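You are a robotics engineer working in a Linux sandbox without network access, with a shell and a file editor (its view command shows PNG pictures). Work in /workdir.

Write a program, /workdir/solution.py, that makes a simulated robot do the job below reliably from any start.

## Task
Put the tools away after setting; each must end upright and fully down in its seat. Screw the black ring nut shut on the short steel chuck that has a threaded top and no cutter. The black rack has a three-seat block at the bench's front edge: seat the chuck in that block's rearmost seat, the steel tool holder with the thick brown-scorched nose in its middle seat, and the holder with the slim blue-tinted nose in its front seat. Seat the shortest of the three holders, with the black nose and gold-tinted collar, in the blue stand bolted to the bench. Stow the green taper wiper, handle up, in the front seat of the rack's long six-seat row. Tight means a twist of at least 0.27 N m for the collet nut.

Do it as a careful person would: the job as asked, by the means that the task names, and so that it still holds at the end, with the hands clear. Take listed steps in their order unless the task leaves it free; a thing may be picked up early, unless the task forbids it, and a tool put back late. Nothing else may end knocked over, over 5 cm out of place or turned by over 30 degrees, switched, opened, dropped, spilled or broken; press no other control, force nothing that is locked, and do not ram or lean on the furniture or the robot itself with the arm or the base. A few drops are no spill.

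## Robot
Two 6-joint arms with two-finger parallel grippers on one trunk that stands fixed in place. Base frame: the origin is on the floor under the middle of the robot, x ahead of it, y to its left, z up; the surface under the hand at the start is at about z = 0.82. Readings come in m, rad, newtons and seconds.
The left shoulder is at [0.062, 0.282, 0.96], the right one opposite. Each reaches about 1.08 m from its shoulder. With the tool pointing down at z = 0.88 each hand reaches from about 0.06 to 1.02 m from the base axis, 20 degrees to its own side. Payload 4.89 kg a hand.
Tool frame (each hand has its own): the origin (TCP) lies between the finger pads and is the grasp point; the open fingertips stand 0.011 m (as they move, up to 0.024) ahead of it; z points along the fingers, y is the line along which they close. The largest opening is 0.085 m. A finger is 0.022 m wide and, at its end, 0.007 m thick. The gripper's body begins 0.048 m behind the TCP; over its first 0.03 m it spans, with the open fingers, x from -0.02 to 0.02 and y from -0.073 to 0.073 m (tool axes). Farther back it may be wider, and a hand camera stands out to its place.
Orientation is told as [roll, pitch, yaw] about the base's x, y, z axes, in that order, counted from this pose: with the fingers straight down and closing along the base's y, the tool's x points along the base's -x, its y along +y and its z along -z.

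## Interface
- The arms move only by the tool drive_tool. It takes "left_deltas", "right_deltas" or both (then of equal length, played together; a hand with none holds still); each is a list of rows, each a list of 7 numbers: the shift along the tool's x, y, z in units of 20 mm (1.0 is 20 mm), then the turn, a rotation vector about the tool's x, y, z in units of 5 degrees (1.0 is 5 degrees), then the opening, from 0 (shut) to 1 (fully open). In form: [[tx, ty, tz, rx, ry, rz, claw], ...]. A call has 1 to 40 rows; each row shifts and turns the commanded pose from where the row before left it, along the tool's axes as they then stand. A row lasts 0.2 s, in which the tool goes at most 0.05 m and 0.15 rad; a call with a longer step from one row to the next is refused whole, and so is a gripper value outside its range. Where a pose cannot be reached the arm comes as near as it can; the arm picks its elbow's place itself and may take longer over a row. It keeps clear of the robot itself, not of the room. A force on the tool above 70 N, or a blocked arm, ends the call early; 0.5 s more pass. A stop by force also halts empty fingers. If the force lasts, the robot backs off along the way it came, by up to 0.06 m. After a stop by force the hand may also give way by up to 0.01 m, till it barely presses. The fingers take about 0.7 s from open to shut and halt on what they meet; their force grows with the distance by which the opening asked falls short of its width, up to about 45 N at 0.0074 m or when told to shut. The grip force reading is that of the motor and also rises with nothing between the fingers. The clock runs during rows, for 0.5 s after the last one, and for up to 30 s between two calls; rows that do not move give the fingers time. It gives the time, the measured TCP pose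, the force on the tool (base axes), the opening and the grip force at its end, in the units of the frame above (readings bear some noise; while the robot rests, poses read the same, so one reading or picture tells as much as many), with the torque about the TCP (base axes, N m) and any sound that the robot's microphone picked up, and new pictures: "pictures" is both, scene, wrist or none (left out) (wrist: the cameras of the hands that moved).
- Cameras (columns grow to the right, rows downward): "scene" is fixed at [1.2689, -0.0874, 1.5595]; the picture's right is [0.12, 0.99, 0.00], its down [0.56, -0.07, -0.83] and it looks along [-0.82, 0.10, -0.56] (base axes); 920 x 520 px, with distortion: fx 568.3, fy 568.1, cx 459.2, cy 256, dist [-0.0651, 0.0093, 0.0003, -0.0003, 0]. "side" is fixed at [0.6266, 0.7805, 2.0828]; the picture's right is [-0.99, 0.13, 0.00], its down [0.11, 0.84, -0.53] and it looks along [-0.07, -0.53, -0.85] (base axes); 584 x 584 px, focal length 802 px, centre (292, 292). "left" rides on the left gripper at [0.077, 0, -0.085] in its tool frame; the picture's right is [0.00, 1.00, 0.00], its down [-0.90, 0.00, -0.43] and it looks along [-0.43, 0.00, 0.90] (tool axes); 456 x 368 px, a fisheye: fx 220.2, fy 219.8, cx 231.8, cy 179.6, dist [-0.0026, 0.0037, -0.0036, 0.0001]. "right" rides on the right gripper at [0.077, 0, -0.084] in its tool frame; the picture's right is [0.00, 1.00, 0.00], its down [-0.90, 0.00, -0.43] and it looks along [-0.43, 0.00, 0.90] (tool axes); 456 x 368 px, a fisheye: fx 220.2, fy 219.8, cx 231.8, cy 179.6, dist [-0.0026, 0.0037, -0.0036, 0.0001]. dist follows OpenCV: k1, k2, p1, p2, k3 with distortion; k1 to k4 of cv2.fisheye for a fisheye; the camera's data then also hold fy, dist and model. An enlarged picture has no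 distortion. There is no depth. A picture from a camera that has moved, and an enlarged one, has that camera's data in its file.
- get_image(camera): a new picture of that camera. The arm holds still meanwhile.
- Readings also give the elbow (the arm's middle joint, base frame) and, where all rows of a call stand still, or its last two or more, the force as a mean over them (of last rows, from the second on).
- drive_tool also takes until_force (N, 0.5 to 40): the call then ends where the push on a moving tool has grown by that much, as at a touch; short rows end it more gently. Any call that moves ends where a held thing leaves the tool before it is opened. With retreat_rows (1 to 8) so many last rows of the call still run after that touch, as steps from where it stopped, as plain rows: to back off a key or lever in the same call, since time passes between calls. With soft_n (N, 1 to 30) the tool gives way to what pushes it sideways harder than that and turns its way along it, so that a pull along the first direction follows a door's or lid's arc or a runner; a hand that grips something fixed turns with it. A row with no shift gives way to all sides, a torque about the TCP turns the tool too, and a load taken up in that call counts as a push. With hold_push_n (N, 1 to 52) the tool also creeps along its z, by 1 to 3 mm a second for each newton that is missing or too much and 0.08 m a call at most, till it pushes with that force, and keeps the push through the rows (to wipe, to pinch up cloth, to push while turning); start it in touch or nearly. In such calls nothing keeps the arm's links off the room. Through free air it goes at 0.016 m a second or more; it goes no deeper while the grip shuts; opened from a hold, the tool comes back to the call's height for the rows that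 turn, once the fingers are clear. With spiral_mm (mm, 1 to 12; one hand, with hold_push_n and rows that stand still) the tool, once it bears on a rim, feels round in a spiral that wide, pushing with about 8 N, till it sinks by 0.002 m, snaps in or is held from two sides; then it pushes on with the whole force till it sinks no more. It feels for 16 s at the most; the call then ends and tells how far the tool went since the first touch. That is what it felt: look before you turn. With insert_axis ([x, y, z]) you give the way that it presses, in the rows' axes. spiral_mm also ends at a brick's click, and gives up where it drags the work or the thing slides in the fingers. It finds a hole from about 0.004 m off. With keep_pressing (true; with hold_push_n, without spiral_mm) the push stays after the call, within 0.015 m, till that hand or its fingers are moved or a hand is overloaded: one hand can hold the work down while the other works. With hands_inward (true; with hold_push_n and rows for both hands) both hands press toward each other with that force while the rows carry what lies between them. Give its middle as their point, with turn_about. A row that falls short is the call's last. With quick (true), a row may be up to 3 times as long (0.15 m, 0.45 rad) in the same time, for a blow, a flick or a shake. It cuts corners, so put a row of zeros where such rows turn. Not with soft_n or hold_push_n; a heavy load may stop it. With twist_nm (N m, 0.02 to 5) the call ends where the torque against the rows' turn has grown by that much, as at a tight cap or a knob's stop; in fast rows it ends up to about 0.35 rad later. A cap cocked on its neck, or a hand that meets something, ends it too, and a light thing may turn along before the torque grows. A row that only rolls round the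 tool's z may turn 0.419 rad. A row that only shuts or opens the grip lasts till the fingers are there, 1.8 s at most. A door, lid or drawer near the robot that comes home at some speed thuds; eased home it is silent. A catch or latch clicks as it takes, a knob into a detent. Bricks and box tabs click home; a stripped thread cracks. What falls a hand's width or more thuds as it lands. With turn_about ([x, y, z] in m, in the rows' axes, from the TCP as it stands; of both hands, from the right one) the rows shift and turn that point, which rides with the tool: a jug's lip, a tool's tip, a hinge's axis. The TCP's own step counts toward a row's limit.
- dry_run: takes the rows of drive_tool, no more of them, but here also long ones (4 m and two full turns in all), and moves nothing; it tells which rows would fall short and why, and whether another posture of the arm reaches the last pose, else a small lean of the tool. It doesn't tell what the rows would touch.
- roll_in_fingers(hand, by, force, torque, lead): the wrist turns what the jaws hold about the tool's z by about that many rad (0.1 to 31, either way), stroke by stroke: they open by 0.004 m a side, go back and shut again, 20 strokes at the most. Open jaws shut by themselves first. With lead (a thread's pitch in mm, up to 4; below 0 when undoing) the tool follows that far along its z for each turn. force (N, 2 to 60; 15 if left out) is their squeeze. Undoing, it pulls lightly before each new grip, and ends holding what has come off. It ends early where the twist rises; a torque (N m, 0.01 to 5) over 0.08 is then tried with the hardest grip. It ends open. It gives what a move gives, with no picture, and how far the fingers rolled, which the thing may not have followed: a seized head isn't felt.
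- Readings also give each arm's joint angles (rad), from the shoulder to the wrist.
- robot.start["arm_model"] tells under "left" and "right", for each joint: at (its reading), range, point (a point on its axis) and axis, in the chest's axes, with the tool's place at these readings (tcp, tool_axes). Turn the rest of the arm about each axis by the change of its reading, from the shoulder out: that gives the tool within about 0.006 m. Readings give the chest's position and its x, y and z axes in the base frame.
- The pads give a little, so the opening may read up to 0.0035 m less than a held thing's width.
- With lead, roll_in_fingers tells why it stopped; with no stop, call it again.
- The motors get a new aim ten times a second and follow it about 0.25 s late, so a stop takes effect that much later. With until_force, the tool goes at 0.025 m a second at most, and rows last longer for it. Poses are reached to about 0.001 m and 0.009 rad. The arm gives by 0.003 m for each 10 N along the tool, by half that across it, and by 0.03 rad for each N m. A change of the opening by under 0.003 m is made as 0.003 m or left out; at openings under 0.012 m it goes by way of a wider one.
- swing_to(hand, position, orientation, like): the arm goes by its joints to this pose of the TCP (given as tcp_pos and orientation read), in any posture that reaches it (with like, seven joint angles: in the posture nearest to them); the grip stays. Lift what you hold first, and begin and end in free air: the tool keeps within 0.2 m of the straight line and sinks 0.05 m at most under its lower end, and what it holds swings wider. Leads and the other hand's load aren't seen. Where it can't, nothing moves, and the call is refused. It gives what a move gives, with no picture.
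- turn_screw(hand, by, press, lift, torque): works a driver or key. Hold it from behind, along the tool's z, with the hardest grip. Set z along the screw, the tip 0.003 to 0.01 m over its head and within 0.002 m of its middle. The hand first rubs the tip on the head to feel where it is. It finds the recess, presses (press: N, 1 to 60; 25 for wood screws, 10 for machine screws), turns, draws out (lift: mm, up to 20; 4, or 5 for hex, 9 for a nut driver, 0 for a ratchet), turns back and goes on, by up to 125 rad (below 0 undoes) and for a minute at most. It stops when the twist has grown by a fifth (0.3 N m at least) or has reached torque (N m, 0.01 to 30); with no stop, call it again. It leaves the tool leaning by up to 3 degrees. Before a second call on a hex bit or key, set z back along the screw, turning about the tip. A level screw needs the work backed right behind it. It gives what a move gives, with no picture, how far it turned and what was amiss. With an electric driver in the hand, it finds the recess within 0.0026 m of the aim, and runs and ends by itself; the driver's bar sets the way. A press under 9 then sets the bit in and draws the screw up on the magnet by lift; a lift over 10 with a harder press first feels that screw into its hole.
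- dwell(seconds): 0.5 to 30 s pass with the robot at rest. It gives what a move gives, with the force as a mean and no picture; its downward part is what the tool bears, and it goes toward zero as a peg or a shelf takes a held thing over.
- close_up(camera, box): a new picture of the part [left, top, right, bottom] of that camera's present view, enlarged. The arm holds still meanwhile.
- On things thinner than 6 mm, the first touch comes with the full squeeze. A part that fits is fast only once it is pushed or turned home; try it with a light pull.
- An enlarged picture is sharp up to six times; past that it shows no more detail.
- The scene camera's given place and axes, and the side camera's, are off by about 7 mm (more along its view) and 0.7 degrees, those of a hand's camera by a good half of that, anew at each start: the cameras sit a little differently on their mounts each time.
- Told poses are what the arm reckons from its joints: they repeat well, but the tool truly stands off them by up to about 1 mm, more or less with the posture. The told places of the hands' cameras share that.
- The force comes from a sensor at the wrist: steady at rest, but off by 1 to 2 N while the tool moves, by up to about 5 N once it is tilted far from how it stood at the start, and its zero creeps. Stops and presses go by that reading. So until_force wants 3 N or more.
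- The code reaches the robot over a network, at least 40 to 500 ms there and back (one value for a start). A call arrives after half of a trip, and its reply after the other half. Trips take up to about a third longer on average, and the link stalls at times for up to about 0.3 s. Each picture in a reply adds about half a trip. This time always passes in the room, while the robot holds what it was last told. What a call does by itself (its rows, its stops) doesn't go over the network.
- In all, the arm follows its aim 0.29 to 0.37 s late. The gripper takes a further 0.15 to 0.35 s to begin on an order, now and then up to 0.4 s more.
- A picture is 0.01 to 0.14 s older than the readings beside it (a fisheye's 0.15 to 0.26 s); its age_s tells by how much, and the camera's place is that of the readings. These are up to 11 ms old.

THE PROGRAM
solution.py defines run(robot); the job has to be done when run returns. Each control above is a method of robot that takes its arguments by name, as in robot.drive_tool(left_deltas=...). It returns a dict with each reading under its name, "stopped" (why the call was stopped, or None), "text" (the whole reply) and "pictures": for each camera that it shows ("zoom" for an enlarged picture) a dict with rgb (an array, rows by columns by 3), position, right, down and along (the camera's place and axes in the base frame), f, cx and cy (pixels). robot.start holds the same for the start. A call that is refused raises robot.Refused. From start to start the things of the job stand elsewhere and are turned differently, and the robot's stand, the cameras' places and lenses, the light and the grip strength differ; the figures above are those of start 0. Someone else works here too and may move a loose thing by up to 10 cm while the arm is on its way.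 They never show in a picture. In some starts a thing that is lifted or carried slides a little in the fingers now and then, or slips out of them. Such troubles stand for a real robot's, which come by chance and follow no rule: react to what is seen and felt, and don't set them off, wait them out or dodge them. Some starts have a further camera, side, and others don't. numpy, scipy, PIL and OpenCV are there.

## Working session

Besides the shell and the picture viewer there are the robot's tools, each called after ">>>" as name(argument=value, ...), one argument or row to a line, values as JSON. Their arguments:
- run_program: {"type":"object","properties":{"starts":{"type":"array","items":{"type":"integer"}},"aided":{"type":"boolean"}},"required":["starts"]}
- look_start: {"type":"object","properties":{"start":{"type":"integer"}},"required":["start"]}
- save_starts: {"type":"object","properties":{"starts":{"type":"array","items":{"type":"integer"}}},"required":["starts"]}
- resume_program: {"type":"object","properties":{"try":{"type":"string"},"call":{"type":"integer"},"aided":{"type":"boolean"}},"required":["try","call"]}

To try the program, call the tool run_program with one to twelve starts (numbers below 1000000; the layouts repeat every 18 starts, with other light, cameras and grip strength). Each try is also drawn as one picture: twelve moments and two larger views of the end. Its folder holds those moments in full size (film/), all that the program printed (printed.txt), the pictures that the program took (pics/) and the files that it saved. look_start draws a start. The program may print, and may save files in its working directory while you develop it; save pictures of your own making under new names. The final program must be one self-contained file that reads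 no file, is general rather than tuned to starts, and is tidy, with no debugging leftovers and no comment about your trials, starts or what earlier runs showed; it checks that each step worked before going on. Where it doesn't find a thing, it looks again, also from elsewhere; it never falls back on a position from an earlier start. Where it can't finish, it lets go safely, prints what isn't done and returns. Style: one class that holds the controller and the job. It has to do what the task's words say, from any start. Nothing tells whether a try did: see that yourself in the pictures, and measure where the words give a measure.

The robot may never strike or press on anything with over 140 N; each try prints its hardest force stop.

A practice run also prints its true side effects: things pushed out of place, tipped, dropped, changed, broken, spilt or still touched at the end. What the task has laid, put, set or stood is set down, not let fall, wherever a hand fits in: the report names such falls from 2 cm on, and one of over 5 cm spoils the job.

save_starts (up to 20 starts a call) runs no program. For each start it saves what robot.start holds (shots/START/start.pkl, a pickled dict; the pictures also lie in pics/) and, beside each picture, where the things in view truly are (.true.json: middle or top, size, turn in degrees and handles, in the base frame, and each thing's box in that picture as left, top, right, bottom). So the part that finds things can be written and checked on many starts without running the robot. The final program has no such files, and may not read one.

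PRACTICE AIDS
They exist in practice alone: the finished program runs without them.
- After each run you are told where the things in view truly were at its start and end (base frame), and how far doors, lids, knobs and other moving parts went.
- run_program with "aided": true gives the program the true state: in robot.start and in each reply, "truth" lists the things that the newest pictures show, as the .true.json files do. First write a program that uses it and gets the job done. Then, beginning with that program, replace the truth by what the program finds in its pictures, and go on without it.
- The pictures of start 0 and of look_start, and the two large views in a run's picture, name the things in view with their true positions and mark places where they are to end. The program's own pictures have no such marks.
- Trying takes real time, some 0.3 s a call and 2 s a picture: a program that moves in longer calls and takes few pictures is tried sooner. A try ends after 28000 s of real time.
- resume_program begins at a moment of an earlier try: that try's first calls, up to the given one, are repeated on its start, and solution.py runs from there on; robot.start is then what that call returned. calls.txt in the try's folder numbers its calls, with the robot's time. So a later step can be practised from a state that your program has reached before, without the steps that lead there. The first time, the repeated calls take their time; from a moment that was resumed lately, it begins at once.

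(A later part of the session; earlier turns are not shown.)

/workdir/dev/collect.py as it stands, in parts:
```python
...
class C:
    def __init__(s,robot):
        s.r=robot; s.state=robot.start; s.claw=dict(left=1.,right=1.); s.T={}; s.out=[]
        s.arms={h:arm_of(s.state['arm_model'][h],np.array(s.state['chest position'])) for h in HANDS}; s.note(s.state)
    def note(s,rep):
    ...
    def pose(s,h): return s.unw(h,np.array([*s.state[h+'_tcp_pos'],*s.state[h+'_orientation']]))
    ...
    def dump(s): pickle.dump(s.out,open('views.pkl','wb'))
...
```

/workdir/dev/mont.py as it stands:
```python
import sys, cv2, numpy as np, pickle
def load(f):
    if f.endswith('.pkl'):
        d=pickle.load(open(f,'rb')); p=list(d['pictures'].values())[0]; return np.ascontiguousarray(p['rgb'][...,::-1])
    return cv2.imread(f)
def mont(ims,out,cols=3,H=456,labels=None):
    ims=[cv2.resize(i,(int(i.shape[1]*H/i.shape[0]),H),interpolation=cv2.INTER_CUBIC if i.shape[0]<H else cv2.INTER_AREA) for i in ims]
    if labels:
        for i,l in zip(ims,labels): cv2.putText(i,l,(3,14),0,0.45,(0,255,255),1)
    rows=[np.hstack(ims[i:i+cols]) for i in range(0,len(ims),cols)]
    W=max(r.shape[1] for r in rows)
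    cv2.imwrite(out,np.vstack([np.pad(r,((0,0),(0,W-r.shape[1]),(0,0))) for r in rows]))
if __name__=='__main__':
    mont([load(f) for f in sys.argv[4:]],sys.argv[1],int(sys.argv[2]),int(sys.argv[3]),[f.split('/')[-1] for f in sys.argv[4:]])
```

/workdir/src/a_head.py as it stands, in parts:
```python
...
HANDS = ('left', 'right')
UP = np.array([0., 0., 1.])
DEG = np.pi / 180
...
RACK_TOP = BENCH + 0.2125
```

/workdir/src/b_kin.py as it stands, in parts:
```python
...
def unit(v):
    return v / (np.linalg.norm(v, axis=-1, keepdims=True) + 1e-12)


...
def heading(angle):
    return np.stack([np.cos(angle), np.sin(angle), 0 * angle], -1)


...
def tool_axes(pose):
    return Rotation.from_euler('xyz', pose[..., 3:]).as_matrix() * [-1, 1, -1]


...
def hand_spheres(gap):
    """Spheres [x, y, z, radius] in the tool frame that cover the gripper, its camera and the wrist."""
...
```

>>> run_program(
  starts=[0,1,2,7,11,14,17,30],
  aided=true,
)

```text
start 0: the program ran to its end; ended at 131 s after 63 calls; force stops 0; side effects: none; picture: runs/008_start0/film.png
truly, at the start (base frame, m): collet chuck middle [0.72, 0.12, 0.882], turned -90.0 degrees; taper wiper middle [0.467, 0.138, 0.873], turned 21.0 degrees; rack seat 7 top [0.47, 0.455, 1.008], turned -90.0 degrees; rack seat 3 top [0.654, 0.317, 1.008], turned -90.0 degrees; tool holder middle [0.523, -0.378, 0.907], turned 161.0 degrees; rack seat 2 top [0.549, 0.311, 1.008], turned -90.0 degrees; tool holder middle [0.513, -0.161, 0.912], turned 80.0 degrees; rack seat 1 top [0.462, 0.303, 1.008], turned -90.0 degrees; tool holder middle [0.546, 0.008, 0.897], turned 134.0 degrees; assembly stand top [0.72, 0.12, 0.832], turned -90.0 degrees
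truly, at the end (base frame, m): collet chuck middle [0.72, 0.12, 0.882], turned -90.0 degrees; taper wiper middle [0.467, 0.138, 0.873], turned 21.0 degrees; rack seat 7 top [0.47, 0.455, 1.008], turned -90.0 degrees; rack seat 3 top [0.654, 0.317, 1.008], turned -90.0 degrees; tool holder middle [0.523, -0.378, 0.907], turned 161.0 degrees; rack seat 2 top [0.549, 0.311, 1.008], turned -90.0 degrees; tool holder middle [0.513, -0.161, 0.912], turned 80.0 degrees; rack seat 1 top [0.462, 0.303, 1.008], turned -90.0 degrees; tool holder middle [0.546, 0.008, 0.897], turned 134.0 degrees; assembly stand top [0.72, 0.12, 0.832], turned -90.0 degrees
OFF right [ 0.64  0.09  1.22  0.   -0.   -0.  ] [-0.031  0.017 -0.003  0.002 -0.011  0.398] None
done 130.6

start 1: the program ran to its end; ended at 126 s after 63 calls; force stops 0; side effects: none; picture: runs/008_start1/film.png
truly, at the start (base frame, m): collet chuck middle [0.72, 0.02, 0.882], turned -90.0 degrees; taper wiper middle [0.615, 0.004, 0.873], turned 161.0 degrees; rack seat 7 top [0.47, 0.355, 1.008], turned -90.0 degrees; rack seat 3 top [0.654, 0.217, 1.008], turned -90.0 degrees; tool holder middle [0.523, -0.465, 0.907], turned 117.0 degrees; rack seat 2 top [0.549, 0.211, 1.008], turned -90.0 degrees; tool holder middle [0.506, -0.244, 0.912], turned -88.0 degrees; rack seat 1 top [0.462, 0.203, 1.008], turned -90.0 degrees; tool holder middle [0.495, -0.11, 0.897], turned -90.0 degrees; assembly stand top [0.72, 0.02, 0.832], turned -90.0 degrees
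truly, at the end (base frame, m): collet chuck middle [0.72, 0.02, 0.882], turned -90.0 degrees; taper wiper middle [0.615, 0.004, 0.873], turned 161.0 degrees; rack seat 7 top [0.47, 0.355, 1.008], turned -90.0 degrees; rack seat 3 top [0.654, 0.217, 1.008], turned -90.0 degrees; tool holder middle [0.523, -0.465, 0.907], turned 117.0 degrees; rack seat 2 top [0.549, 0.211, 1.008], turned -90.0 degrees; tool holder middle [0.506, -0.244, 0.912], turned -88.0 degrees; rack seat 1 top [0.462, 0.203, 1.008], turned -90.0 degrees; tool holder middle [0.495, -0.11, 0.897], turned -90.0 degrees; assembly stand top [0.72, 0.02, 0.832], turned -90.0 degrees
truly, parts that move: bench scale tare button slides from 0 (shut) to 2 (open) mm: -0 at the start, -0 to -0 on the way, -0 at the end
done 126.3

start 2: the program ran to its end; ended at 132 s after 63 calls; force stops 0; side effects: none; picture: runs/008_start2/film.png
truly, at the start (base frame, m): collet chuck middle [0.82, 0.12, 0.882], turned -90.0 degrees; taper wiper middle [0.654, 0.13, 0.873], turned -13.0 degrees; rack seat 7 top [0.57, 0.455, 1.008], turned -90.0 degrees; rack seat 3 top [0.754, 0.317, 1.008], turned -90.0 degrees; tool holder middle [0.612, -0.263, 0.907], turned 101.0 degrees; rack seat 2 top [0.649, 0.311, 1.008], turned -90.0 degrees; tool holder middle [0.621, -0.135, 0.912], turned 101.0 degrees; rack seat 1 top [0.562, 0.303, 1.008], turned -90.0 degrees; tool holder middle [0.614, -0.022, 0.897], turned 133.0 degrees; assembly stand top [0.82, 0.12, 0.832], turned -90.0 degrees
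truly, at the end (base frame, m): collet chuck middle [0.82, 0.12, 0.882], turned -90.0 degrees; taper wiper middle [0.654, 0.13, 0.873], turned -13.0 degrees; rack seat 7 top [0.57, 0.455, 1.008], turned -90.0 degrees; rack seat 3 top [0.754, 0.317, 1.008], turned -90.0 degrees; tool holder middle [0.612, -0.263, 0.907], turned 101.0 degrees; rack seat 2 top [0.649, 0.311, 1.008], turned -90.0 degrees; tool holder middle [0.621, -0.135, 0.912], turned 101.0 degrees; rack seat 1 top [0.562, 0.303, 1.008], turned -90.0 degrees; tool holder middle [0.614, -0.022, 0.897], turned 133.0 degrees; assembly stand top [0.82, 0.12, 0.832], turned -90.0 degrees
truly, parts that move: bench scale tare button slides from 0 (shut) to 2 (open) mm: -0 at the start, -0 to -0 on the way, -0 at the end
OFF right [ 0.74  0.09  1.22  0.   -0.    0.  ] [-0.16   0.054 -0.012 -0.007 -0.003  1.728] None
done 132.1

start 7: the program ran to its end; ended at 132 s after 63 calls; force stops 0; side effects: none; picture: runs/008_start7/film.png
truly, at the start (base frame, m): collet chuck middle [0.77, 0.07, 0.882], turned -90.0 degrees; taper wiper middle [0.455, 0.042, 0.873], turned -87.0 degrees; rack seat 7 top [0.52, 0.405, 1.008], turned -90.0 degrees; rack seat 3 top [0.704, 0.267, 1.008], turned -90.0 degrees; tool holder middle [0.581, -0.404, 0.907], turned -171.0 degrees; rack seat 2 top [0.599, 0.261, 1.008], turned -90.0 degrees; tool holder middle [0.575, -0.2, 0.912], turned -90.0 degrees; rack seat 1 top [0.512, 0.253, 1.008], turned -90.0 degrees; tool holder middle [0.619, -0.048, 0.897], turned -114.0 degrees; assembly stand top [0.77, 0.07, 0.832], turned -90.0 degrees; tube cap middle [0.75, -0.27, 0.906], turned -90.0 degrees; collet nut middle [0.67, -0.15, 0.831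], turned -90.0 degrees; end mill tube middle [0.75, -0.27, 0.866], turned -90.0 degrees; 12 mm end mill middle [0.77, -0.149, 0.869], turned -50.0 degrees; 12 mm end mill middle [0.77, -0.111, 0.869], turned -70.0 degrees; 12 mm end mill middle [0.77, -0.073, 0.869], turned -90.0 degrees
truly, at the end (base frame, m): collet chuck middle [0.77, 0.07, 0.882], turned -90.0 degrees; taper wiper middle [0.455, 0.042, 0.873], turned -87.0 degrees; rack seat 7 top [0.52, 0.405, 1.008], turned -90.0 degrees; rack seat 3 top [0.704, 0.267, 1.008], turned -90.0 degrees; tool holder middle [0.581, -0.404, 0.907], turned -171.0 degrees; rack seat 2 top [0.599, 0.261, 1.008], turned -90.0 degrees; tool holder middle [0.575, -0.2, 0.912], turned -90.0 degrees; rack seat 1 top [0.512, 0.253, 1.008], turned -90.0 degrees; tool holder middle [0.619, -0.048, 0.897], turned -114.0 degrees; assembly stand top [0.77, 0.07, 0.832], turned -90.0 degrees
OFF right [ 0.69  0.04  1.22  0.   -0.   -0.  ] [-0.051  0.034 -0.006 -0.002 -0.003  0.67 ] None
done 131.6

start 11: the program ran to its end; ended at 127 s after 63 calls; force stops 0; side effects: none; picture: runs/008_start11/film.png
truly, at the start (base frame, m): collet chuck middle [0.77, 0.07, 0.882], turned -90.0 degrees; taper wiper middle [0.626, 0.04, 0.873], turned -117.0 degrees; rack seat 7 top [0.52, 0.405, 1.008], turned -90.0 degrees; rack seat 3 top [0.704, 0.267, 1.008], turned -90.0 degrees; tool holder middle [0.57, -0.405, 0.907], turned 85.0 degrees; rack seat 2 top [0.599, 0.261, 1.008], turned -90.0 degrees; tool holder middle [0.569, -0.158, 0.912], turned 138.0 degrees; rack seat 1 top [0.512, 0.253, 1.008], turned -90.0 degrees; tool holder middle [0.527, -0.043, 0.897], turned -177.0 degrees; assembly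 stand top [0.77, 0.07, 0.832], turned -90.0 degrees
truly, at the end (base frame, m): collet chuck middle [0.77, 0.07, 0.882], turned -90.0 degrees; taper wiper middle [0.626, 0.04, 0.873], turned -117.0 degrees; rack seat 7 top [0.52, 0.405, 1.008], turned -90.0 degrees; rack seat 3 top [0.704, 0.267, 1.008], turned -90.0 degrees; tool holder middle [0.57, -0.405, 0.907], turned 85.0 degrees; rack seat 2 top [0.599, 0.261, 1.008], turned -90.0 degrees; tool holder middle [0.569, -0.158, 0.912], turned 138.0 degrees; rack seat 1 top [0.512, 0.253, 1.008], turned -90.0 degrees; tool holder middle [0.527, -0.043, 0.897], turned -177.0 degrees; assembly stand top [0.77, 0.07, 0.832], turned -90.0 degrees
OFF right [ 0.69  0.04  1.22  0.   -0.    0.  ] [-0.047  0.03  -0.003  0.002 -0.01   0.6  ] None
done 126.9

start 14: the program ran to its end; ended at 126 s after 63 calls; force stops 0; side effects: none; picture: runs/008_start14/film.png
truly, at the start (base frame, m): collet chuck middle [0.72, 0.07, 0.882], turned -90.0 degrees; taper wiper middle [0.423, 0.074, 0.873], turned 126.0 degrees; rack seat 7 top [0.47, 0.405, 1.008], turned -90.0 degrees; rack seat 3 top [0.654, 0.267, 1.008], turned -90.0 degrees; tool holder middle [0.513, -0.399, 0.907], turned -165.0 degrees; rack seat 2 top [0.549, 0.261, 1.008], turned -90.0 degrees; tool holder middle [0.505, -0.195, 0.912], turned 11.0 degrees; rack seat 1 top [0.462, 0.253, 1.008], turned -90.0 degrees; tool holder middle [0.542, -0.061, 0.897], turned 128.0 degrees; assembly stand top [0.72, 0.07, 0.832], turned -90.0 degrees
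truly, at the end (base frame, m): collet chuck middle [0.72, 0.07, 0.882], turned -90.0 degrees; taper wiper middle [0.423, 0.074, 0.873], turned 126.0 degrees; rack seat 7 top [0.47, 0.405, 1.008], turned -90.0 degrees; rack seat 3 top [0.654, 0.267, 1.008], turned -90.0 degrees; tool holder middle [0.513, -0.399, 0.907], turned -165.0 degrees; rack seat 2 top [0.549, 0.261, 1.008], turned -90.0 degrees; tool holder middle [0.505, -0.195, 0.912], turned 11.0 degrees; rack seat 1 top [0.462, 0.253, 1.008], turned -90.0 degrees; tool holder middle [0.542, -0.061, 0.897], turned 128.0 degrees; assembly stand top [0.72, 0.07, 0.832], turned -90.0 degrees
done 126.2

start 17: the program ran to its end; ended at 136 s after 63 calls; force stops 0; side effects: none; picture: runs/008_start17/film.png
truly, at the start (base frame, m): collet chuck middle [0.77, 0.02, 0.882], turned -90.0 degrees; taper wiper middle [0.655, -0.036, 0.873], turned -84.0 degrees; rack seat 7 top [0.52, 0.355, 1.008], turned -90.0 degrees; rack seat 3 top [0.704, 0.217, 1.008], turned -90.0 degrees; tool holder middle [0.593, -0.328, 0.907], turned -135.0 degrees; rack seat 2 top [0.599, 0.211, 1.008], turned -90.0 degrees; tool holder middle [0.59, -0.2, 0.912], turned 66.0 degrees; rack seat 1 top [0.512, 0.203, 1.008], turned -90.0 degrees; tool holder middle [0.545, -0.092, 0.897], turned -25.0 degrees; assembly stand top [0.77, 0.02, 0.832], turned -90.0 degrees
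truly, at the end (base frame, m): collet chuck middle [0.77, 0.02, 0.882], turned -90.0 degrees; taper wiper middle [0.655, -0.036, 0.873], turned -84.0 degrees; rack seat 7 top [0.52, 0.355, 1.008], turned -90.0 degrees; rack seat 3 top [0.704, 0.217, 1.008], turned -90.0 degrees; tool holder middle [0.593, -0.328, 0.907], turned -135.0 degrees; rack seat 2 top [0.599, 0.211, 1.008], turned -90.0 degrees; tool holder middle [0.59, -0.2, 0.912], turned 66.0 degrees; rack seat 1 top [0.512, 0.203, 1.008], turned -90.0 degrees; tool holder middle [0.545, -0.092, 0.897], turned -25.0 degrees; assembly stand top [0.77, 0.02, 0.832], turned -90.0 degrees
done 135.4

start 30: the program ran to its end; ended at 139 s after 63 calls; force stops 0; side effects: none; picture: runs/008_start30/film.png
truly, at the start (base frame, m): collet chuck middle [0.72, 0.02, 0.882], turned -90.0 degrees; taper wiper middle [0.562, 0.041, 0.873], turned 104.0 degrees; rack seat 7 top [0.47, 0.355, 1.008], turned -90.0 degrees; rack seat 3 top [0.654, 0.217, 1.008], turned -90.0 degrees; tool holder middle [0.545, -0.413, 0.907], turned 137.0 degrees; rack seat 2 top [0.549, 0.211, 1.008], turned -90.0 degrees; tool holder middle [0.534, -0.239, 0.912], turned 174.0 degrees; rack seat 1 top [0.462, 0.203, 1.008], turned -90.0 degrees; tool holder middle [0.518, -0.129, 0.897], turned -83.0 degrees; assembly stand top [0.72, 0.02, 0.832], turned -90.0 degrees
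truly, at the end (base frame, m): collet chuck middle [0.72, 0.02, 0.882], turned -90.0 degrees; taper wiper middle [0.562, 0.041, 0.873], turned 104.0 degrees; rack seat 7 top [0.47, 0.355, 1.008], turned -90.0 degrees; rack seat 3 top [0.654, 0.217, 1.008], turned -90.0 degrees; tool holder middle [0.545, -0.413, 0.907], turned 137.0 degrees; rack seat 2 top [0.549, 0.211, 1.008], turned -90.0 degrees; tool holder middle [0.534, -0.239, 0.912], turned 174.0 degrees; rack seat 1 top [0.462, 0.203, 1.008], turned -90.0 degrees; tool holder middle [0.518, -0.129, 0.897], turned -83.0 degrees; assembly stand top [0.72, 0.02, 0.832], turned -90.0 degrees
done 138.6
```

```bash
cd /workdir; cat > dev/dsm.py <<'E'
import sys,pickle,numpy as np
sys.path.insert(0,'dev')
from mont import mont
V=pickle.load(open(sys.argv[1]+'/views.pkl','rb'))
tags=sys.argv[4:]
V=[v for v in V if not tags or v['tag'] in tags]
mont([np.ascontiguousarray(v['pic']['rgb'][...,::-1]) for v in V],'tmp/m.png',int(sys.argv[2]),int(sys.argv[3]),[v['tag']+' '+v['hand'][0] for v in V])
E
python dev/dsm.py runs/008_start7 6 260 cal chuck survey wiper black blue brown nut
```

```text
(no output)
```

View /workdir/tmp/m.png

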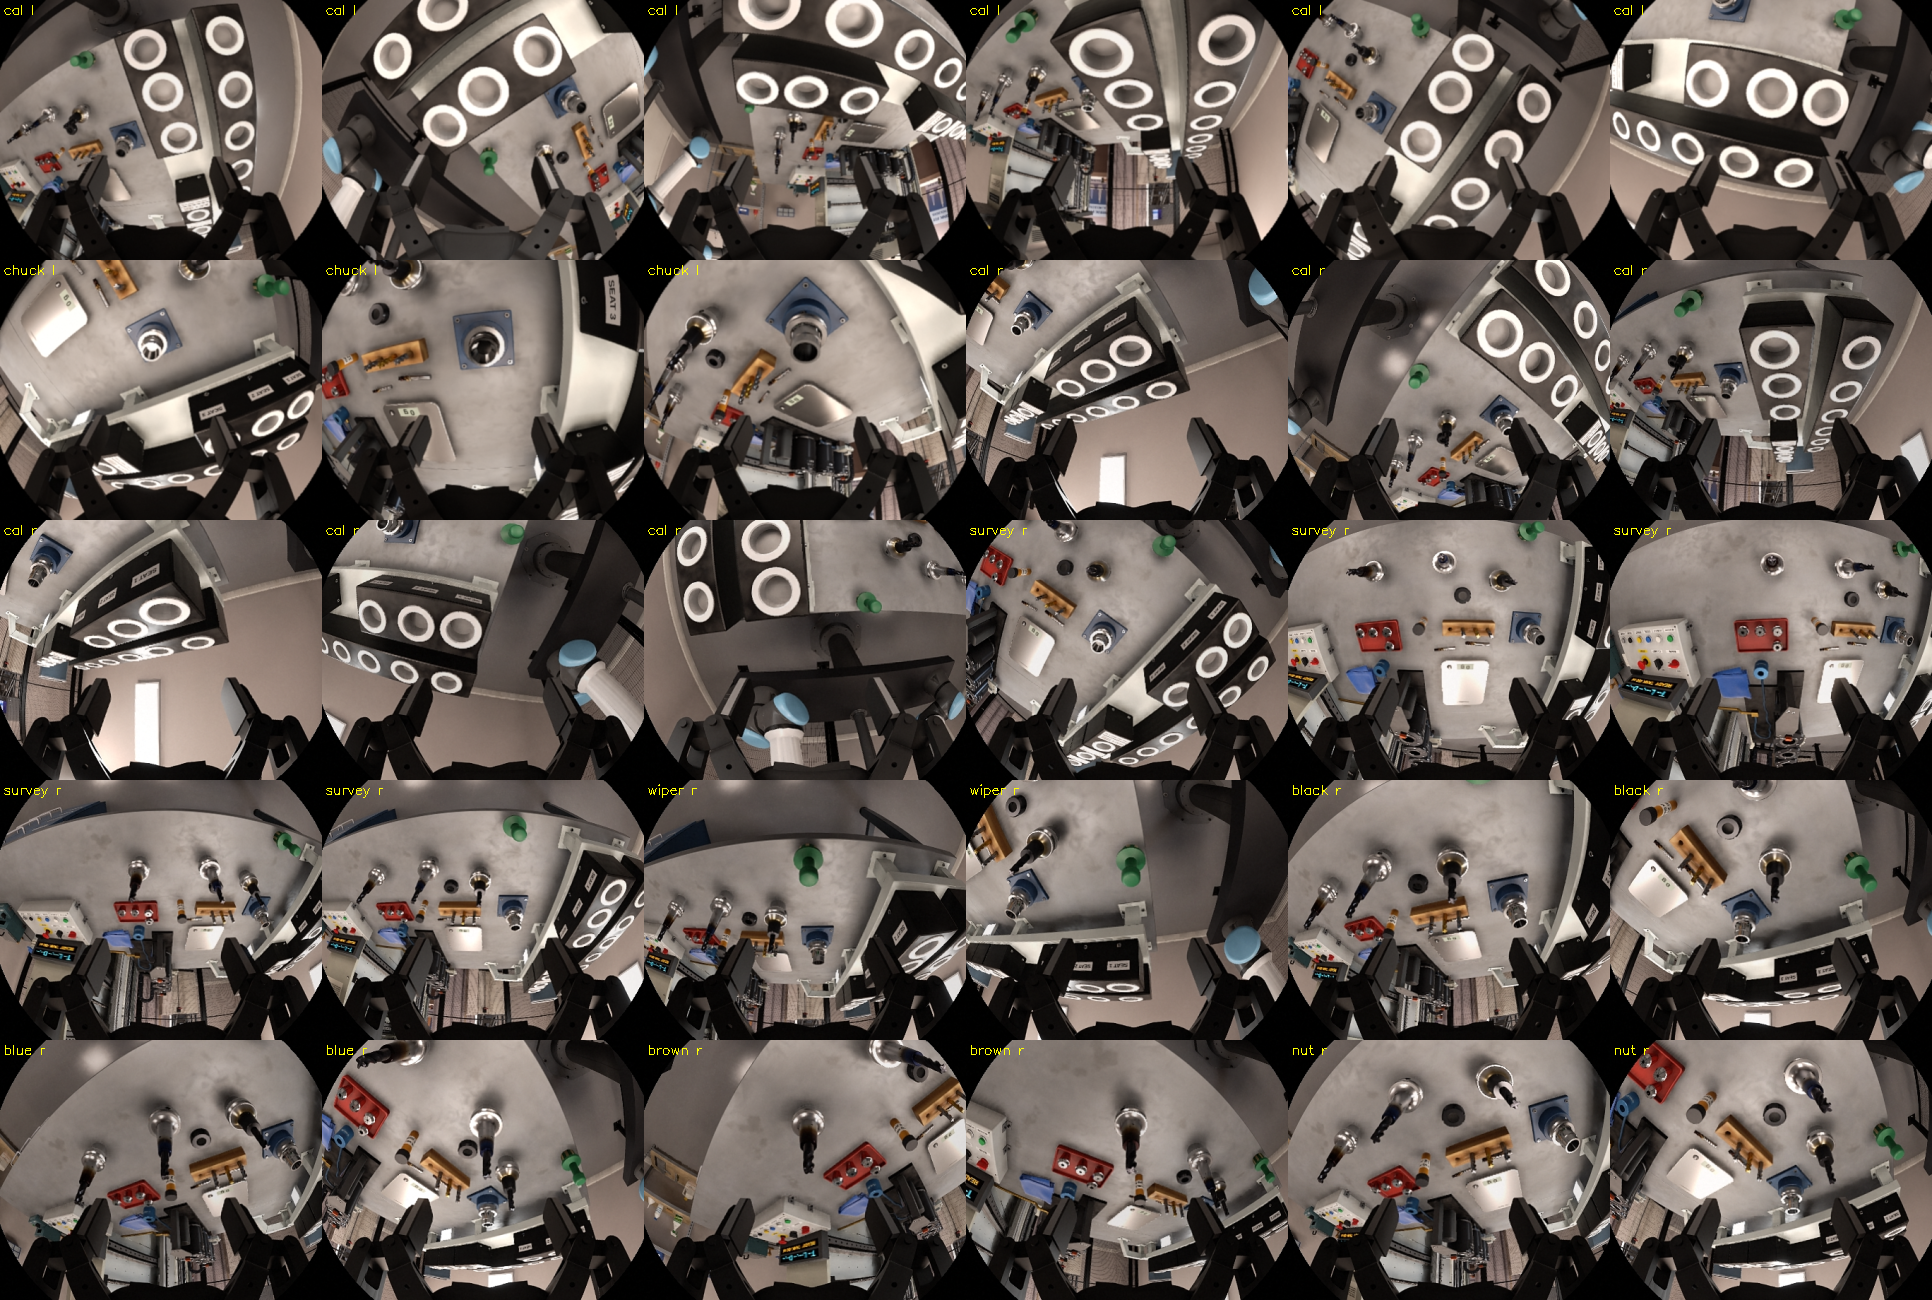

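```bash
cd /workdir; cat > src/c_vis.py <<'E'


# ---------------------------------------------------------------- pictures

LENS = np.array([0.077, 0, -0.085])


def project(view, points):
    """Pixels of points; those behind the camera land far outside the picture."""
    q = (points - view.origin) @ view.axes.T
    radius = np.hypot(q[..., 0], q[..., 1]) + 1e-9
    if view.dist is None:
        scale = 1 / np.maximum(q[..., 2], 1e-4)
    else:
        angle = np.minimum(np.arctan2(radius, q[..., 2]), 1.4)
        scale = angle * np.polyval([*view.dist[::-1], 1], angle * angle) / radius
    return view.centre + view.focal * q[..., :2] * scale[..., None]


def sample(image, pixels):
    """Bilinear values of an image at the pixels, zero outside it."""
    flat = pixels.reshape(-1, 2).astype(np.float32)
    grid = np.pad(flat, ((0, -len(flat) % 1024 + 1024), (0, 0))).reshape(-1, 1024, 2)
    values = cv2.remap(image, grid, None, cv2.INTER_LINEAR)
    return values.reshape(-1, *image.shape[2:])[:len(flat)].reshape(*pixels.shape[:-1], *image.shape[2:])


def remount(view, mount):
    """Sets a view's camera to its told place, corrected by a shift and a turn in the camera's own axes."""
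    view.origin = view.told_origin + mount[:3] @ view.told_axes
    view.axes = Rotation.from_rotvec(mount[3:]).as_matrix() @ view.told_axes
    return view


def make_view(picture, pose, gap, mount):
    """A hand camera's picture with its edges, and the part of it that the own gripper leaves free."""
    view = SimpleNamespace(
        rgb=picture['rgb'], told_origin=np.array(picture['position']),
        told_axes=np.array([picture['right'], picture['down'], picture['along']]),
        focal=np.array([picture['f'], picture.get('fy', picture['f'])]),
        centre=np.array([picture['cx'], picture['cy']]),
        dist=picture['dist'] if picture.get('model') == 'fisheye' else None)
    remount(view, mount)
    view.log = np.log(cv2.GaussianBlur(view.rgb.astype(np.float32), (0, 0), 0.7) + 15)
    view.slope = [cv2.Sobel(view.log, -1, *order, scale=1 / 8) for order in ((1, 0), (0, 1))]
    free = np.zeros(view.rgb.shape[:2], np.uint8)
    lit = cv2.convexHull(cv2.findNonZero((cv2.medianBlur(view.rgb, 5).max(2) > 40).astype(np.uint8)))
    cv2.fillConvexPoly(free, lit, 1)
    for *point, size in hand_spheres(gap):
        if -0.11 < point[2] and point[0] < 0.03:
            point = pose[:3] + tool_axes(pose) @ point
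            radius = view.focal[0] * (size + 0.004) / np.linalg.norm(point - view.origin)
            cv2.circle(free, project(view, point).clip(-9999, 9999).astype(int).tolist(), int(radius), 0, -1)
    view.free = cv2.erode(free, np.ones((5, 5)), borderValue=0).astype(np.float32)
    return view


def edge_strength(view, pixels, normals):
    """How sharply the picture changes across the normals, less what it changes along them."""
    across, down = sample(view.slope[0], pixels), sample(view.slope[1], pixels)
    u, v = normals[..., :1].astype(np.float32), normals[..., 1:].astype(np.float32)
    square = np.sqrt(((across * u + down * v) ** 2).mean(-1))
    return np.maximum(square - np.sqrt(((across * v - down * u) ** 2).mean(-1)), 0)


def saturated(strength):
    return strength ** 2 / (strength ** 2 + 0.035 ** 2)


# ---------------------------------------------------------------- fitting turned bodies to pictures
# A body is given by its section, as (height, radius) in mm. It lies at a place: its foot point and its axis.

def turned(section):
    section = np.array(section, float) / 1000
    solid = np.zeros((900, 240), np.uint8)
    cv2.fillPoly(solid, [np.round((section[:, ::-1] + [0, 0.01]) * 4000).astype(np.int32)], 1)
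    return SimpleNamespace(section=section, solid=cv2.erode(solid, np.ones((3, 3))), sketches={},
                           height=section[:, 0].max(), radius=section[:, 1].max())


def outline(body, out, up, spacing):
    """Points, tangents and weights of the edges that an eye at [out, 0, up] in the body's frame sees."""
    section = body.section
    run = np.diff(section, axis=0, append=section[:1])
    length = np.linalg.norm(run, axis=1)
    lift = run[:, 1] * (up - section[:, 0]) + run[:, 0] * section[:, 1]
    parts = []
    for i, (height, radius) in enumerate(section):
        if radius > 0:
            count = int(2 * np.pi * radius / spacing) + 8
            angle = (np.arange(count) + 0.5) * 2 * np.pi / count
            facing = [run[j, 0] * out * np.cos(angle) > lift[j] for j in (i - 1, i)]
            sharp = run[i - 1] @ run[i] < 0.85 * length[i - 1] * length[i]
            weight = np.where(facing[0] != facing[1], 1., 0.5 * (facing[0] & sharp))
            parts.append(np.c_[radius * heading(angle) + height * UP, heading(angle + np.pi / 2), weight])
        if abs(lift[i]) < abs(run[i, 0]) * out and radius + run[i, 1] > 0 < radius:
            count = int(length[i] / spacing) + 1
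            at = section[i] + (np.arange(count)[:, None] + 0.5) / count * run[i]
            for side in (1, -1):
                ray = heading(side * np.arccos(lift[i] / (run[i, 0] * out)))
                tangent = np.tile((run[i, 1] * ray + run[i, 0] * UP) / length[i], (count, 1))
                weight = np.full(count, min(1., length[i] / (count * spacing)))
                parts.append(np.c_[at[:, 1:] * ray + at[:, :1] * UP, tangent, weight])
    edges = np.vstack(parts)
    edges = edges[edges[:, 6] > 0]
    rays = edges[:, None, :3] + unit([out, 0, up] - edges[:, :3])[:, None] * np.geomspace(0.001, 0.2, 56)[:, None]
    rows = ((rays[..., 2] + 0.01) * 4000 + 0.5).astype(int).clip(0, 899)
    columns = (np.hypot(rays[..., 0], rays[..., 1]) * 4000 + 0.5).astype(int).clip(0, 239)
    return edges[~body.solid[rows, columns].any(1)]


def facing_frame(view, foot, axis):
    """The body's axes (rows) with x toward the eye, and the eye's distance out from the axis and up it."""
    eye = view.origin - foot
    up = (eye * axis).sum(-1)
    side = eye - up[..., None] * axis + 1e-6
    x = unit(side)
    return np.stack([x, np.cross(axis, x), axis + 0 * x], -2), np.linalg.norm(side, axis=-1), up


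def edge_pixels(view, foot, frame, edges):
    points = foot[..., None, :] + edges[..., :3] @ frame
    pixels = project(view, points)
    tangent = unit(project(view, points + 0.001 * edges[..., 3:6] @ frame) - pixels)
    return pixels, tangent[..., ::-1] * [1, -1]


def rough_scores(views, body, feet, axes):
    """For many places at once: how well a coarse sketch of the body's edges lies on the edges in the views."""
    total, weights = np.zeros(len(feet)), np.full(len(feet), 20.)
    for view in views:
        frame, out, up = facing_frame(view, feet, axes)
        up = up - body.height / 2
        keys = np.round(np.arctan2(out, up) / 0.1) + 100 * np.round(np.log(np.hypot(out, up)) / 0.3)
        keys, index = np.unique(keys, return_inverse=True)
        for key in keys:
            if key not in body.sketches:
                angle, distance = key % 100 * 0.1 + 0.01, max(np.exp(key // 100 * 0.3), 0.12)
                edges = outline(body, distance * np.sin(angle), distance * np.cos(angle) + body.height / 2, 0.003)
                edges = edges[np.searchsorted(edges[:, 6].cumsum(), np.linspace(0, edges[:, 6].sum(), 64, False))]
                body.sketches[key] = edges
        pixels, normals = edge_pixels(view, feet, frame, np.array([body.sketches[key] for key in keys])[index])
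        free = sample(view.free, pixels)
        total += (free * saturated(edge_strength(view, pixels, normals))).sum(1)
        weights += free.sum(1)
    return total / weights


def fit(layout, start, spread, reaches=(5, 3, 2)):
    """Adjusts parameters till the bodies' edges lie on the pictures' edges.

    layout(parameters) yields (view, body, foot, axis); spread is how far each parameter may plausibly be from its
    start. Gives the parameters, and for each yielded entry the weight of its matched and of its visible edges.
    """
    start, spread = np.array(start, float), np.array(spread, float)
    x = np.zeros(len(start))
    for reach in reaches:
        sights, owner = [], []
        offsets = np.arange(-reach - 0.5, reach + 0.75, 0.5)
        strength, weight = [], []
        for k, (view, body, foot, axis) in enumerate(layout(start + x * spread)):
            frame, out, up = facing_frame(view, foot, axis)
            edges = outline(body, out, up, 3 * np.hypot(out, up - body.height / 2) / view.focal[0])
            pixels, normals = edge_pixels(view, foot, frame, edges)
            seen = sample(view.free, pixels) > 0.9
            edges, pixels, normals = edges[seen], pixels[seen], normals[seen]
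            sights.append((edges[:, :3], frame[0], pixels, normals))
            across = pixels[:, None] + offsets[:, None] * normals[:, None]
            strength.append(edge_strength(view, across, normals[:, None]))
            weight.append(edges[:, 6])
            owner.append(np.full(len(edges), k))
        strength, weight, owner = np.vstack(strength), np.concatenate(weight), np.concatenate(owner)

        def moved(change):
            shifts = []
            for (view, _, foot, axis), (points, front, pixels, normals) in zip(layout(start + change * spread), sights):
                front = unit(front - (front @ axis) * axis)
                now = project(view, foot + points @ [front, np.cross(axis, front), axis])
                shifts.append(((now - pixels) * normals).sum(1))
            return np.concatenate(shifts)

        jacobian = np.stack([moved(x + 0.01 * step) / 0.01 for step in np.eye(len(x))], 1)
        before, middle, after = strength[:, :-2], strength[:, 1:-1], strength[:, 2:]
        peaks = saturated(middle) * (middle > before) * (middle >= after)
        where = offsets[1:-1] + 0.25 * (after - before) / np.maximum(2 * middle - before - after, 1e-6)
        step = np.zeros(len(x))
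        for width in np.geomspace(reach / 2, 0.7, 10):
            match = peaks * np.exp(-0.5 * np.minimum(((where - (jacobian @ step)[:, None]) / width) ** 2, 50))
            mass = match.sum(1) + 1e-9
            trust = weight * mass / (mass + 0.15) / 4
            target = (match * where).sum(1) / mass
            step = np.linalg.solve(jacobian.T * trust @ jacobian + np.eye(len(x)), jacobian.T @ (trust * target) - x)
        x += step
    count = len(sights)
    return start + x * spread, np.bincount(owner, weight * match.max(1), count), np.bincount(owner, weight, count)


def best_spots(feet, scores, count, apart):
    """Indices of the highest scores whose places lie apart."""
    scores, chosen = scores.copy(), []
    while len(chosen) < count and len(scores) and scores.max() > -np.inf:
        chosen.append(scores.argmax())
        scores[np.linalg.norm(feet - feet[chosen[-1]], axis=1) < apart] = -np.inf
    return chosen


def grid(low, high, step, z):
    xs, ys = (np.arange(low[i], high[i] + step / 2, step) for i in (0, 1))
    return np.stack(np.broadcast_arrays(xs[:, None], ys, z), -1)
E
cat > src/d_things.py <<'E'


# ---------------------------------------------------------------- the things of the job

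FLANGE = [(0, 0), (0, 22.5), (25, 24), (25, 31.5), (40, 31.5), (43, 28), (46, 31.5), (51, 31.5)]
SHAPES = {name: turned(section) for name, section in {
    'seat': [(-4, 28), (-4, 40), (0, 40), (0, 28)],
    'nut': [(0, 20), (0, 25), (20, 25), (22, 23), (22, 12.5), (18, 12.5), (18, 20)],
    'chuck': FLANGE + [(51, 21), (80, 21), (80, 20), (98, 20), (98, 16), (60, 12), (60, 0)],
    'brown': FLANGE + [(51, 18.5), (120, 13.5), (120, 8), (174, 8), (174, 0)],
    'blue': FLANGE + [(51, 15), (137, 10.5), (137, 6), (185, 6), (185, 0)],
    'black': FLANGE + [(51, 28), (66, 17.5), (102, 14.5), (102, 6), (154, 6), (154, 0)],
    'wiper': [(0, 0), (0, 22.5), (25, 24), (25, 30), (31, 30), (34, 11.5), (78, 11.5), (84, 16.5), (102, 16.5),
              (107, 12), (107, 0)],
}.items()}


def find_rings(view):
    """Middles of the white seat rings that a view shows on the rack's black top."""
    points = grid(view.origin - 0.45, view.origin + 0.45, 0.004, RACK_TOP)
    pixels = project(view, points)
    free = sample(view.free, pixels)
    bright = sample(view.log.mean(2), pixels)
    contrast = []
    for angle in np.arange(16) * np.pi / 8:
        inner, outer = (tuple(-np.round(radius / 0.004 * heading(angle)[:2]).astype(int)) for radius in (0.034, 0.046))
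        contrast.append(np.roll(bright, inner, (0, 1)) - np.roll(bright, outer, (0, 1))
                        - 5 * (np.roll(free, outer, (0, 1)) < 0.5))
    scores = np.sort(contrast, axis=0)[4:10].mean(0)
    points, scores = points[scores > 0.7], scores[scores > 0.7]
    return points[best_spots(points, scores, 12, 0.06)]
E
cat > dev/ds.py <<'E'
import pickle,sys,time,glob
sys.path.insert(0,'dev')
from mont import mont
exec(''.join(open(f).read() for f in sorted(glob.glob('src/[a-d]_*.py'))))
def load(run,mounts=None):
    V=pickle.load(open(f'runs/{run}/views.pkl','rb')); out=[]
    for v in V:
        w=make_view(v['pic'],v['pose'],v['gap'],np.zeros(6) if mounts is None else mounts[v['hand']]); w.tag=v['tag']; w.hand=v['hand']; w.T=v['T']; w.pose=v['pose']; w.gap=v['gap']; out.append(w)
    return out
def tr(T,n,z): t=T[n]; return np.array([*t.get('centre',t.get('top'))[:2],z])
def draw(view,items,k=2,mask=False,crop=None):
    im=view.rgb[...,::-1].copy()
    im=(255*(im/255)**0.7).astype('u1')
    if mask: im[view.free<0.5,2]=120
    im=cv2.resize(im,None,fx=k,fy=k,interpolation=cv2.INTER_CUBIC)
    allp=[]
    for body,foot,axis in items:
        frame,out,up=facing_frame(view,foot,axis)
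        e=outline(body,out,up,6/k*np.hypot(out,up)/view.focal[0]); px,_=edge_pixels(view,foot,frame,e); allp.append(px)
        for p,w in zip(px,e[:,6]):
            q=((p+.5)*k-.5); cv2.circle(im,(int(q[0]*16),int(q[1]*16)),10,(0,255,0) if w>0.5 else (0,200,255),-1,cv2.LINE_AA,4)
    if crop:
        P=np.vstack(allp); c=(P.min(0)+P.max(0))/2*k; r=max((P.max(0)-P.min(0)).max()*k*0.6,20)
        im=cv2.getRectSubPix(im,(int(2*r),int(2*r)),tuple(map(float,c)))
    return im
RUNS=[f'008_start{s}' for s in (0,1,2,7,11,14,17,30)]
E
cat > tmp/t2.py <<'E'
exec(open('dev/ds.py').read())
V=load(RUNS[3]); ims=[]
for v in V[:14]:
    t=time.time(); R=find_rings(v); print(v.tag,len(R),round(time.time()-t,2),end='; ')
    ims.append(draw(v,[(SHAPES['seat'],r,UP) for r in R],1,True))
mont(ims,'tmp/m.png',5,300)
E
python tmp/t2.py
```

```text
start 4 0.03; start 0 0.02; cal 6 0.01; cal 4 0.01; cal 6 0.01; cal 6 0.01; cal 6 0.02; cal 8 0.01; chuck 2 0.02; chuck 1 0.01; chuck 0 0.01; cal 4 0.01; cal 6 0.01; cal 5 0.01; 
```

View /workdir/tmp/m.png

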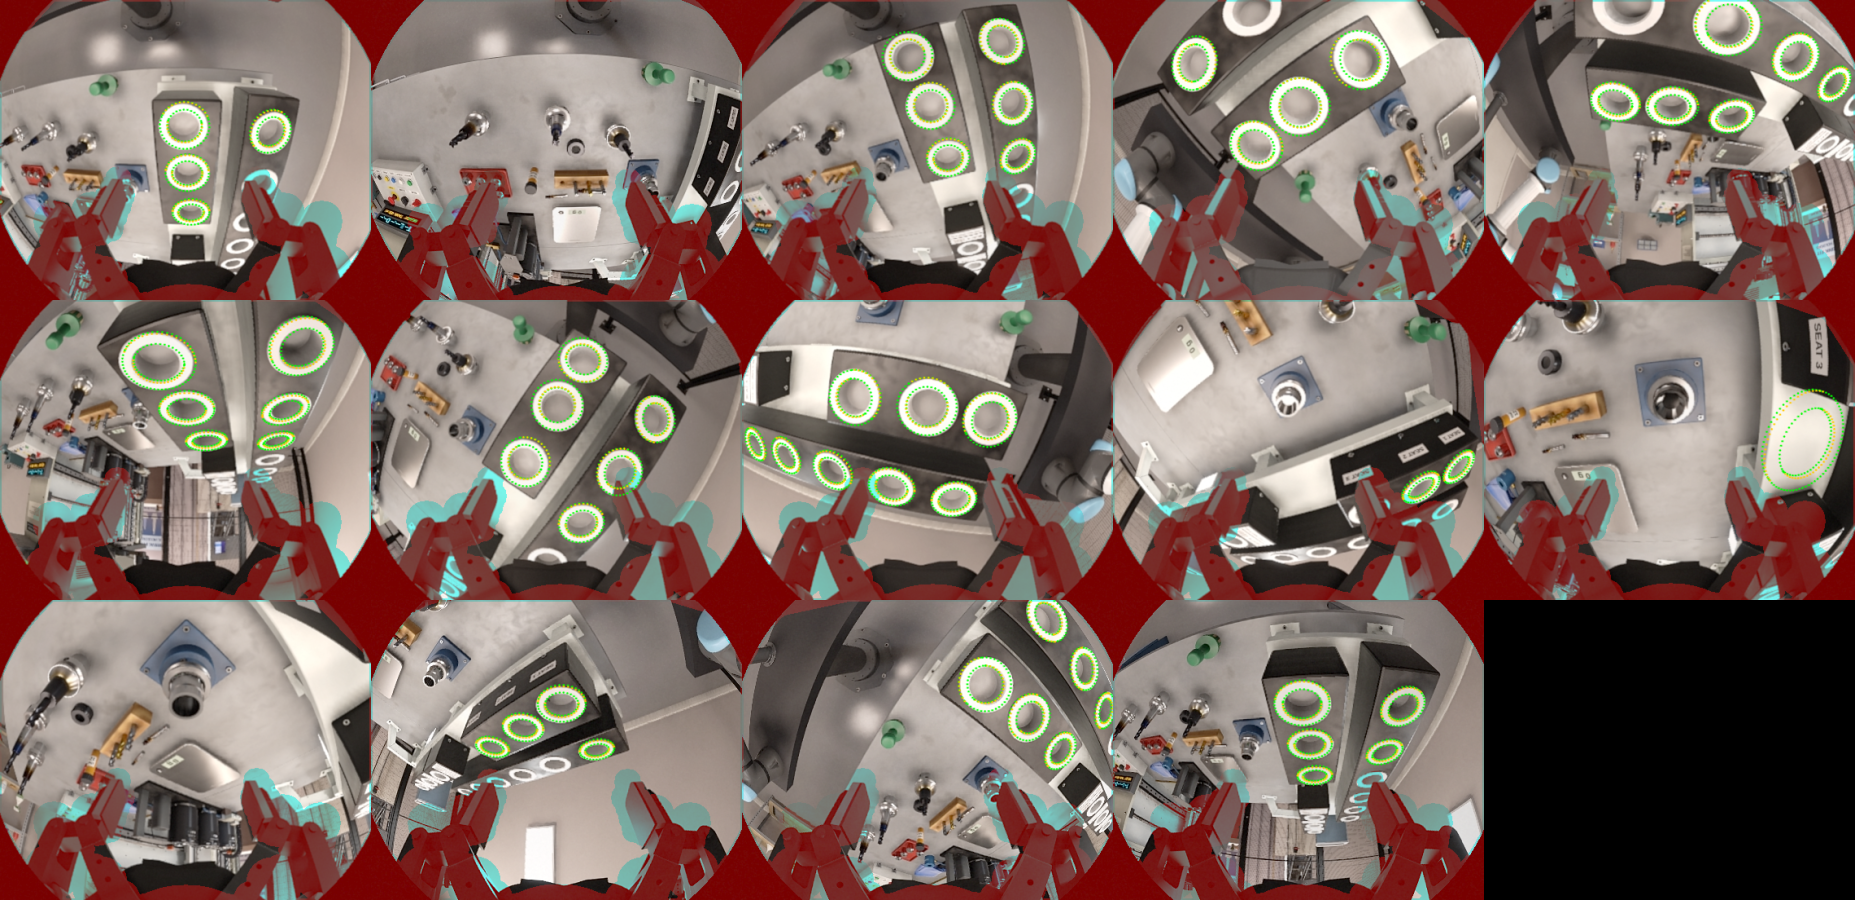

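```bash
cd /workdir; python - <<'E'
s=open('src/c_vis.py').read()
s=s.replace("""    for *point, size in hand_spheres(gap):
        if -0.11 < point[2] and point[0] < 0.03:
""","""    for *point, size in hand_spheres(gap):
        if -0.105 < point[2] and abs(point[0]) < 0.03:
""")
s=s.replace("radius = view.focal[0] * (size + 0.004) / np.linalg.norm(point - view.origin)","radius = view.focal[0] * np.arcsin(min(1, (size + 0.004) / np.linalg.norm(point - view.origin)))")
open('src/c_vis.py','w').write(s)
E
cat >> src/d_things.py <<'E'


def calibrate(views):
    """The error of a hand camera's mount and the seats' middles, from views of the rack out of many poses."""
    found = [find_rings(view) for view in views]
    points = np.vstack(found)
    votes = (np.linalg.norm(points[:, None] - points, axis=2) < 0.025).sum(1).astype(float)
    rings = [np.median(points[np.linalg.norm(points - points[i], axis=1) < 0.025], axis=0)
             for i in best_spots(points, votes, 12, 0.05) if votes[i] >= 2]
    pairs = [(view, i) for view, seen in zip(views, found) for i, ring in enumerate(rings)
             if (np.linalg.norm(seen - ring, axis=1) < 0.025).any()]

    def layout(x):
        for view in views:
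            remount(view, x[:6])
        return [(view, SHAPES['seat'], np.r_[x[7 + 2 * i:9 + 2 * i], x[6]], UP) for view, i in pairs]

    start = np.r_[np.zeros(6), RACK_TOP, np.reshape(rings, (-1, 3))[:, :2].ravel()]
    spread = np.r_[[0.004] * 3, [0.01] * 3, 0.002, [0.01] * 2 * len(rings)]
    x, matched, visible = fit(layout, start, spread, (14, 8, 4, 2))
    layout(x)
    return x[:6], np.c_[x[7:].reshape(-1, 2), np.full(len(rings), x[6])], matched.sum() / visible.sum()
E
cat > tmp/t3.py <<'E'
exec(open('dev/ds.py').read())
np.set_printoptions(suppress=True,linewidth=200)
M={}
for r in RUNS:
    V=load(r); M[r]={}
    for h in HANDS:
        t=time.time(); W=[v for v in V if v.tag=='cal' and v.hand==h]
        m,R,q=calibrate(W); M[r][h]=m
        e=[]
        for n in (1,2,3,7):
            p=tr(V[-1].T,f'rack seat {n}',RACK_TOP); d=R-p; e.append(d[np.linalg.norm(d,axis=1).argmin()][:2])
        print(r,h[0],np.round(m[:3]*1000,1),np.round(m[3:]/DEG,2),len(R),'z',round(R[0,2],4),'q',round(q,2),np.round(np.ravel(e)*1000,1),round(time.time()-t,1))
pickle.dump(M,open('tmp/mounts.pkl','wb'))
mont([draw(v,[(SHAPES['seat'],r,UP) for r in R],2,False) for v in W[:4]],'tmp/m.png',2,700)
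E
python tmp/t3.py
```

```text
008_start0 l [ 1.2  1.8 -6.1] [-0.23 -0.27 -0.02] 7 z 1.0404 q 0.5 [-1.6 -0.   1.4  0.4  3.3  0.  -2.2  3.7] 0.5
008_start0 r [ 0.5  1.8 -8.3] [ 0.43  0.33 -0.36] 6 z 1.0388 q 0.59 [ 1.1  0.9  4.9  0.2  8.3 -1.4  3.   5.4] 0.4
008_start1 l [-4.2  3.6 -7.7] [-0.37 -0.08  0.05] 7 z 1.0402 q 0.58 [-3.7  0.4  0.2  1.   3.8  1.  -4.   6.2] 0.5
008_start1 r [  3.8   5.5 -11.6] [ 0.43 -0.26 -0.26] 7 z 1.0409 q 0.63 [ 1.5  0.5  5.2 -0.1  9.2 -0.8  2.7  5.8] 0.4
008_start2 l [ 1.2 -0.2 -4.5] [0.2  0.01 0.29] 6 z 1.0402 q 0.49 [-1.   0.5  1.3  0.6  3.1 -0.  -1.1  3.7] 0.4
008_start2 r [ 3.2 -4.5 -6.5] [ 0.38 -0.08 -0.6 ] 5 z 1.0374 q 0.55 [1.1 1.6 4.1 1.1 7.1 0.4 1.8 4.4] 0.3
008_start7 l [  3.1  -0.3 -12.8] [ 0.28 -0.22  0.53] 7 z 1.0412 q 0.55 [-2.1  1.2  1.3  2.2  4.8  2.4 -3.   7. ] 0.5
008_start7 r [ 0.3 -0.8  2.2] [ 0.46  0.48 -0.62] 5 z 1.0383 q 0.6 [0.9 1.8 5.  1.3 9.3 0.3 2.6 8. ] 0.4
008_start11 l [ -6.    4.2 -16.6] [ 0.23 -0.13  0.12] 7 z 1.0403 q 0.61 [-4.   0.3  0.   0.9  4.1  0.9 -4.5  6.6] 0.5
008_start11 r [ 2.  -0.9 -7. ] [ 0.15  0.21 -0.26] 6 z 1.0391 q 0.58 [ 1.8  0.5  4.9  0.1  7.9 -1.1  3.1  4.4] 0.4
008_start14 l [  2.4  -1.5 -11.6] [ 0.07 -0.93 -0.17] 6 z 1.0402 q 0.62 [-2.7 -0.   1.1  1.1  5.4  1.6 -3.9  6.4] 0.5
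008_start14 r [ -0.1   9.2 -11.3] [ 0.27  0.15 -0.38] 7 z 1.0405 q 0.64 [ 1.6 -0.2  5.9 -0.8 10.3 -2.3  3.7  5.7] 0.5
008_start17 l [-5.5 -1.1 -5.3] [-0.13 -0.39 -0.18] 7 z 1.0404 q 0.57 [-4.2  1.6 -0.5  1.8  3.2  1.4 -3.8  7.3] 0.5
008_start17 r [ 0.9  1.6 -7. ] [ 0.19  0.37 -0.2 ] 6 z 1.0391 q 0.61 [ 1.6  0.8  5.4  0.   9.7 -1.3  3.7  6.6] 0.4
008_start30 l [  1.7   0.1 -13.1] [-0.02 -0.34  0.14] 7 z 1.0402 q 0.51 [-2.7  0.5  0.2  1.   2.7  0.9 -3.6  4.6] 0.5
008_start30 r [ 1.7  2.7 -5.7] [ 0.19  0.15 -0.33] 7 z 1.0415 q 0.62 [ 1.6  0.6  5.5  0.4 10.  -0.2  2.5  6.4] 0.4
```

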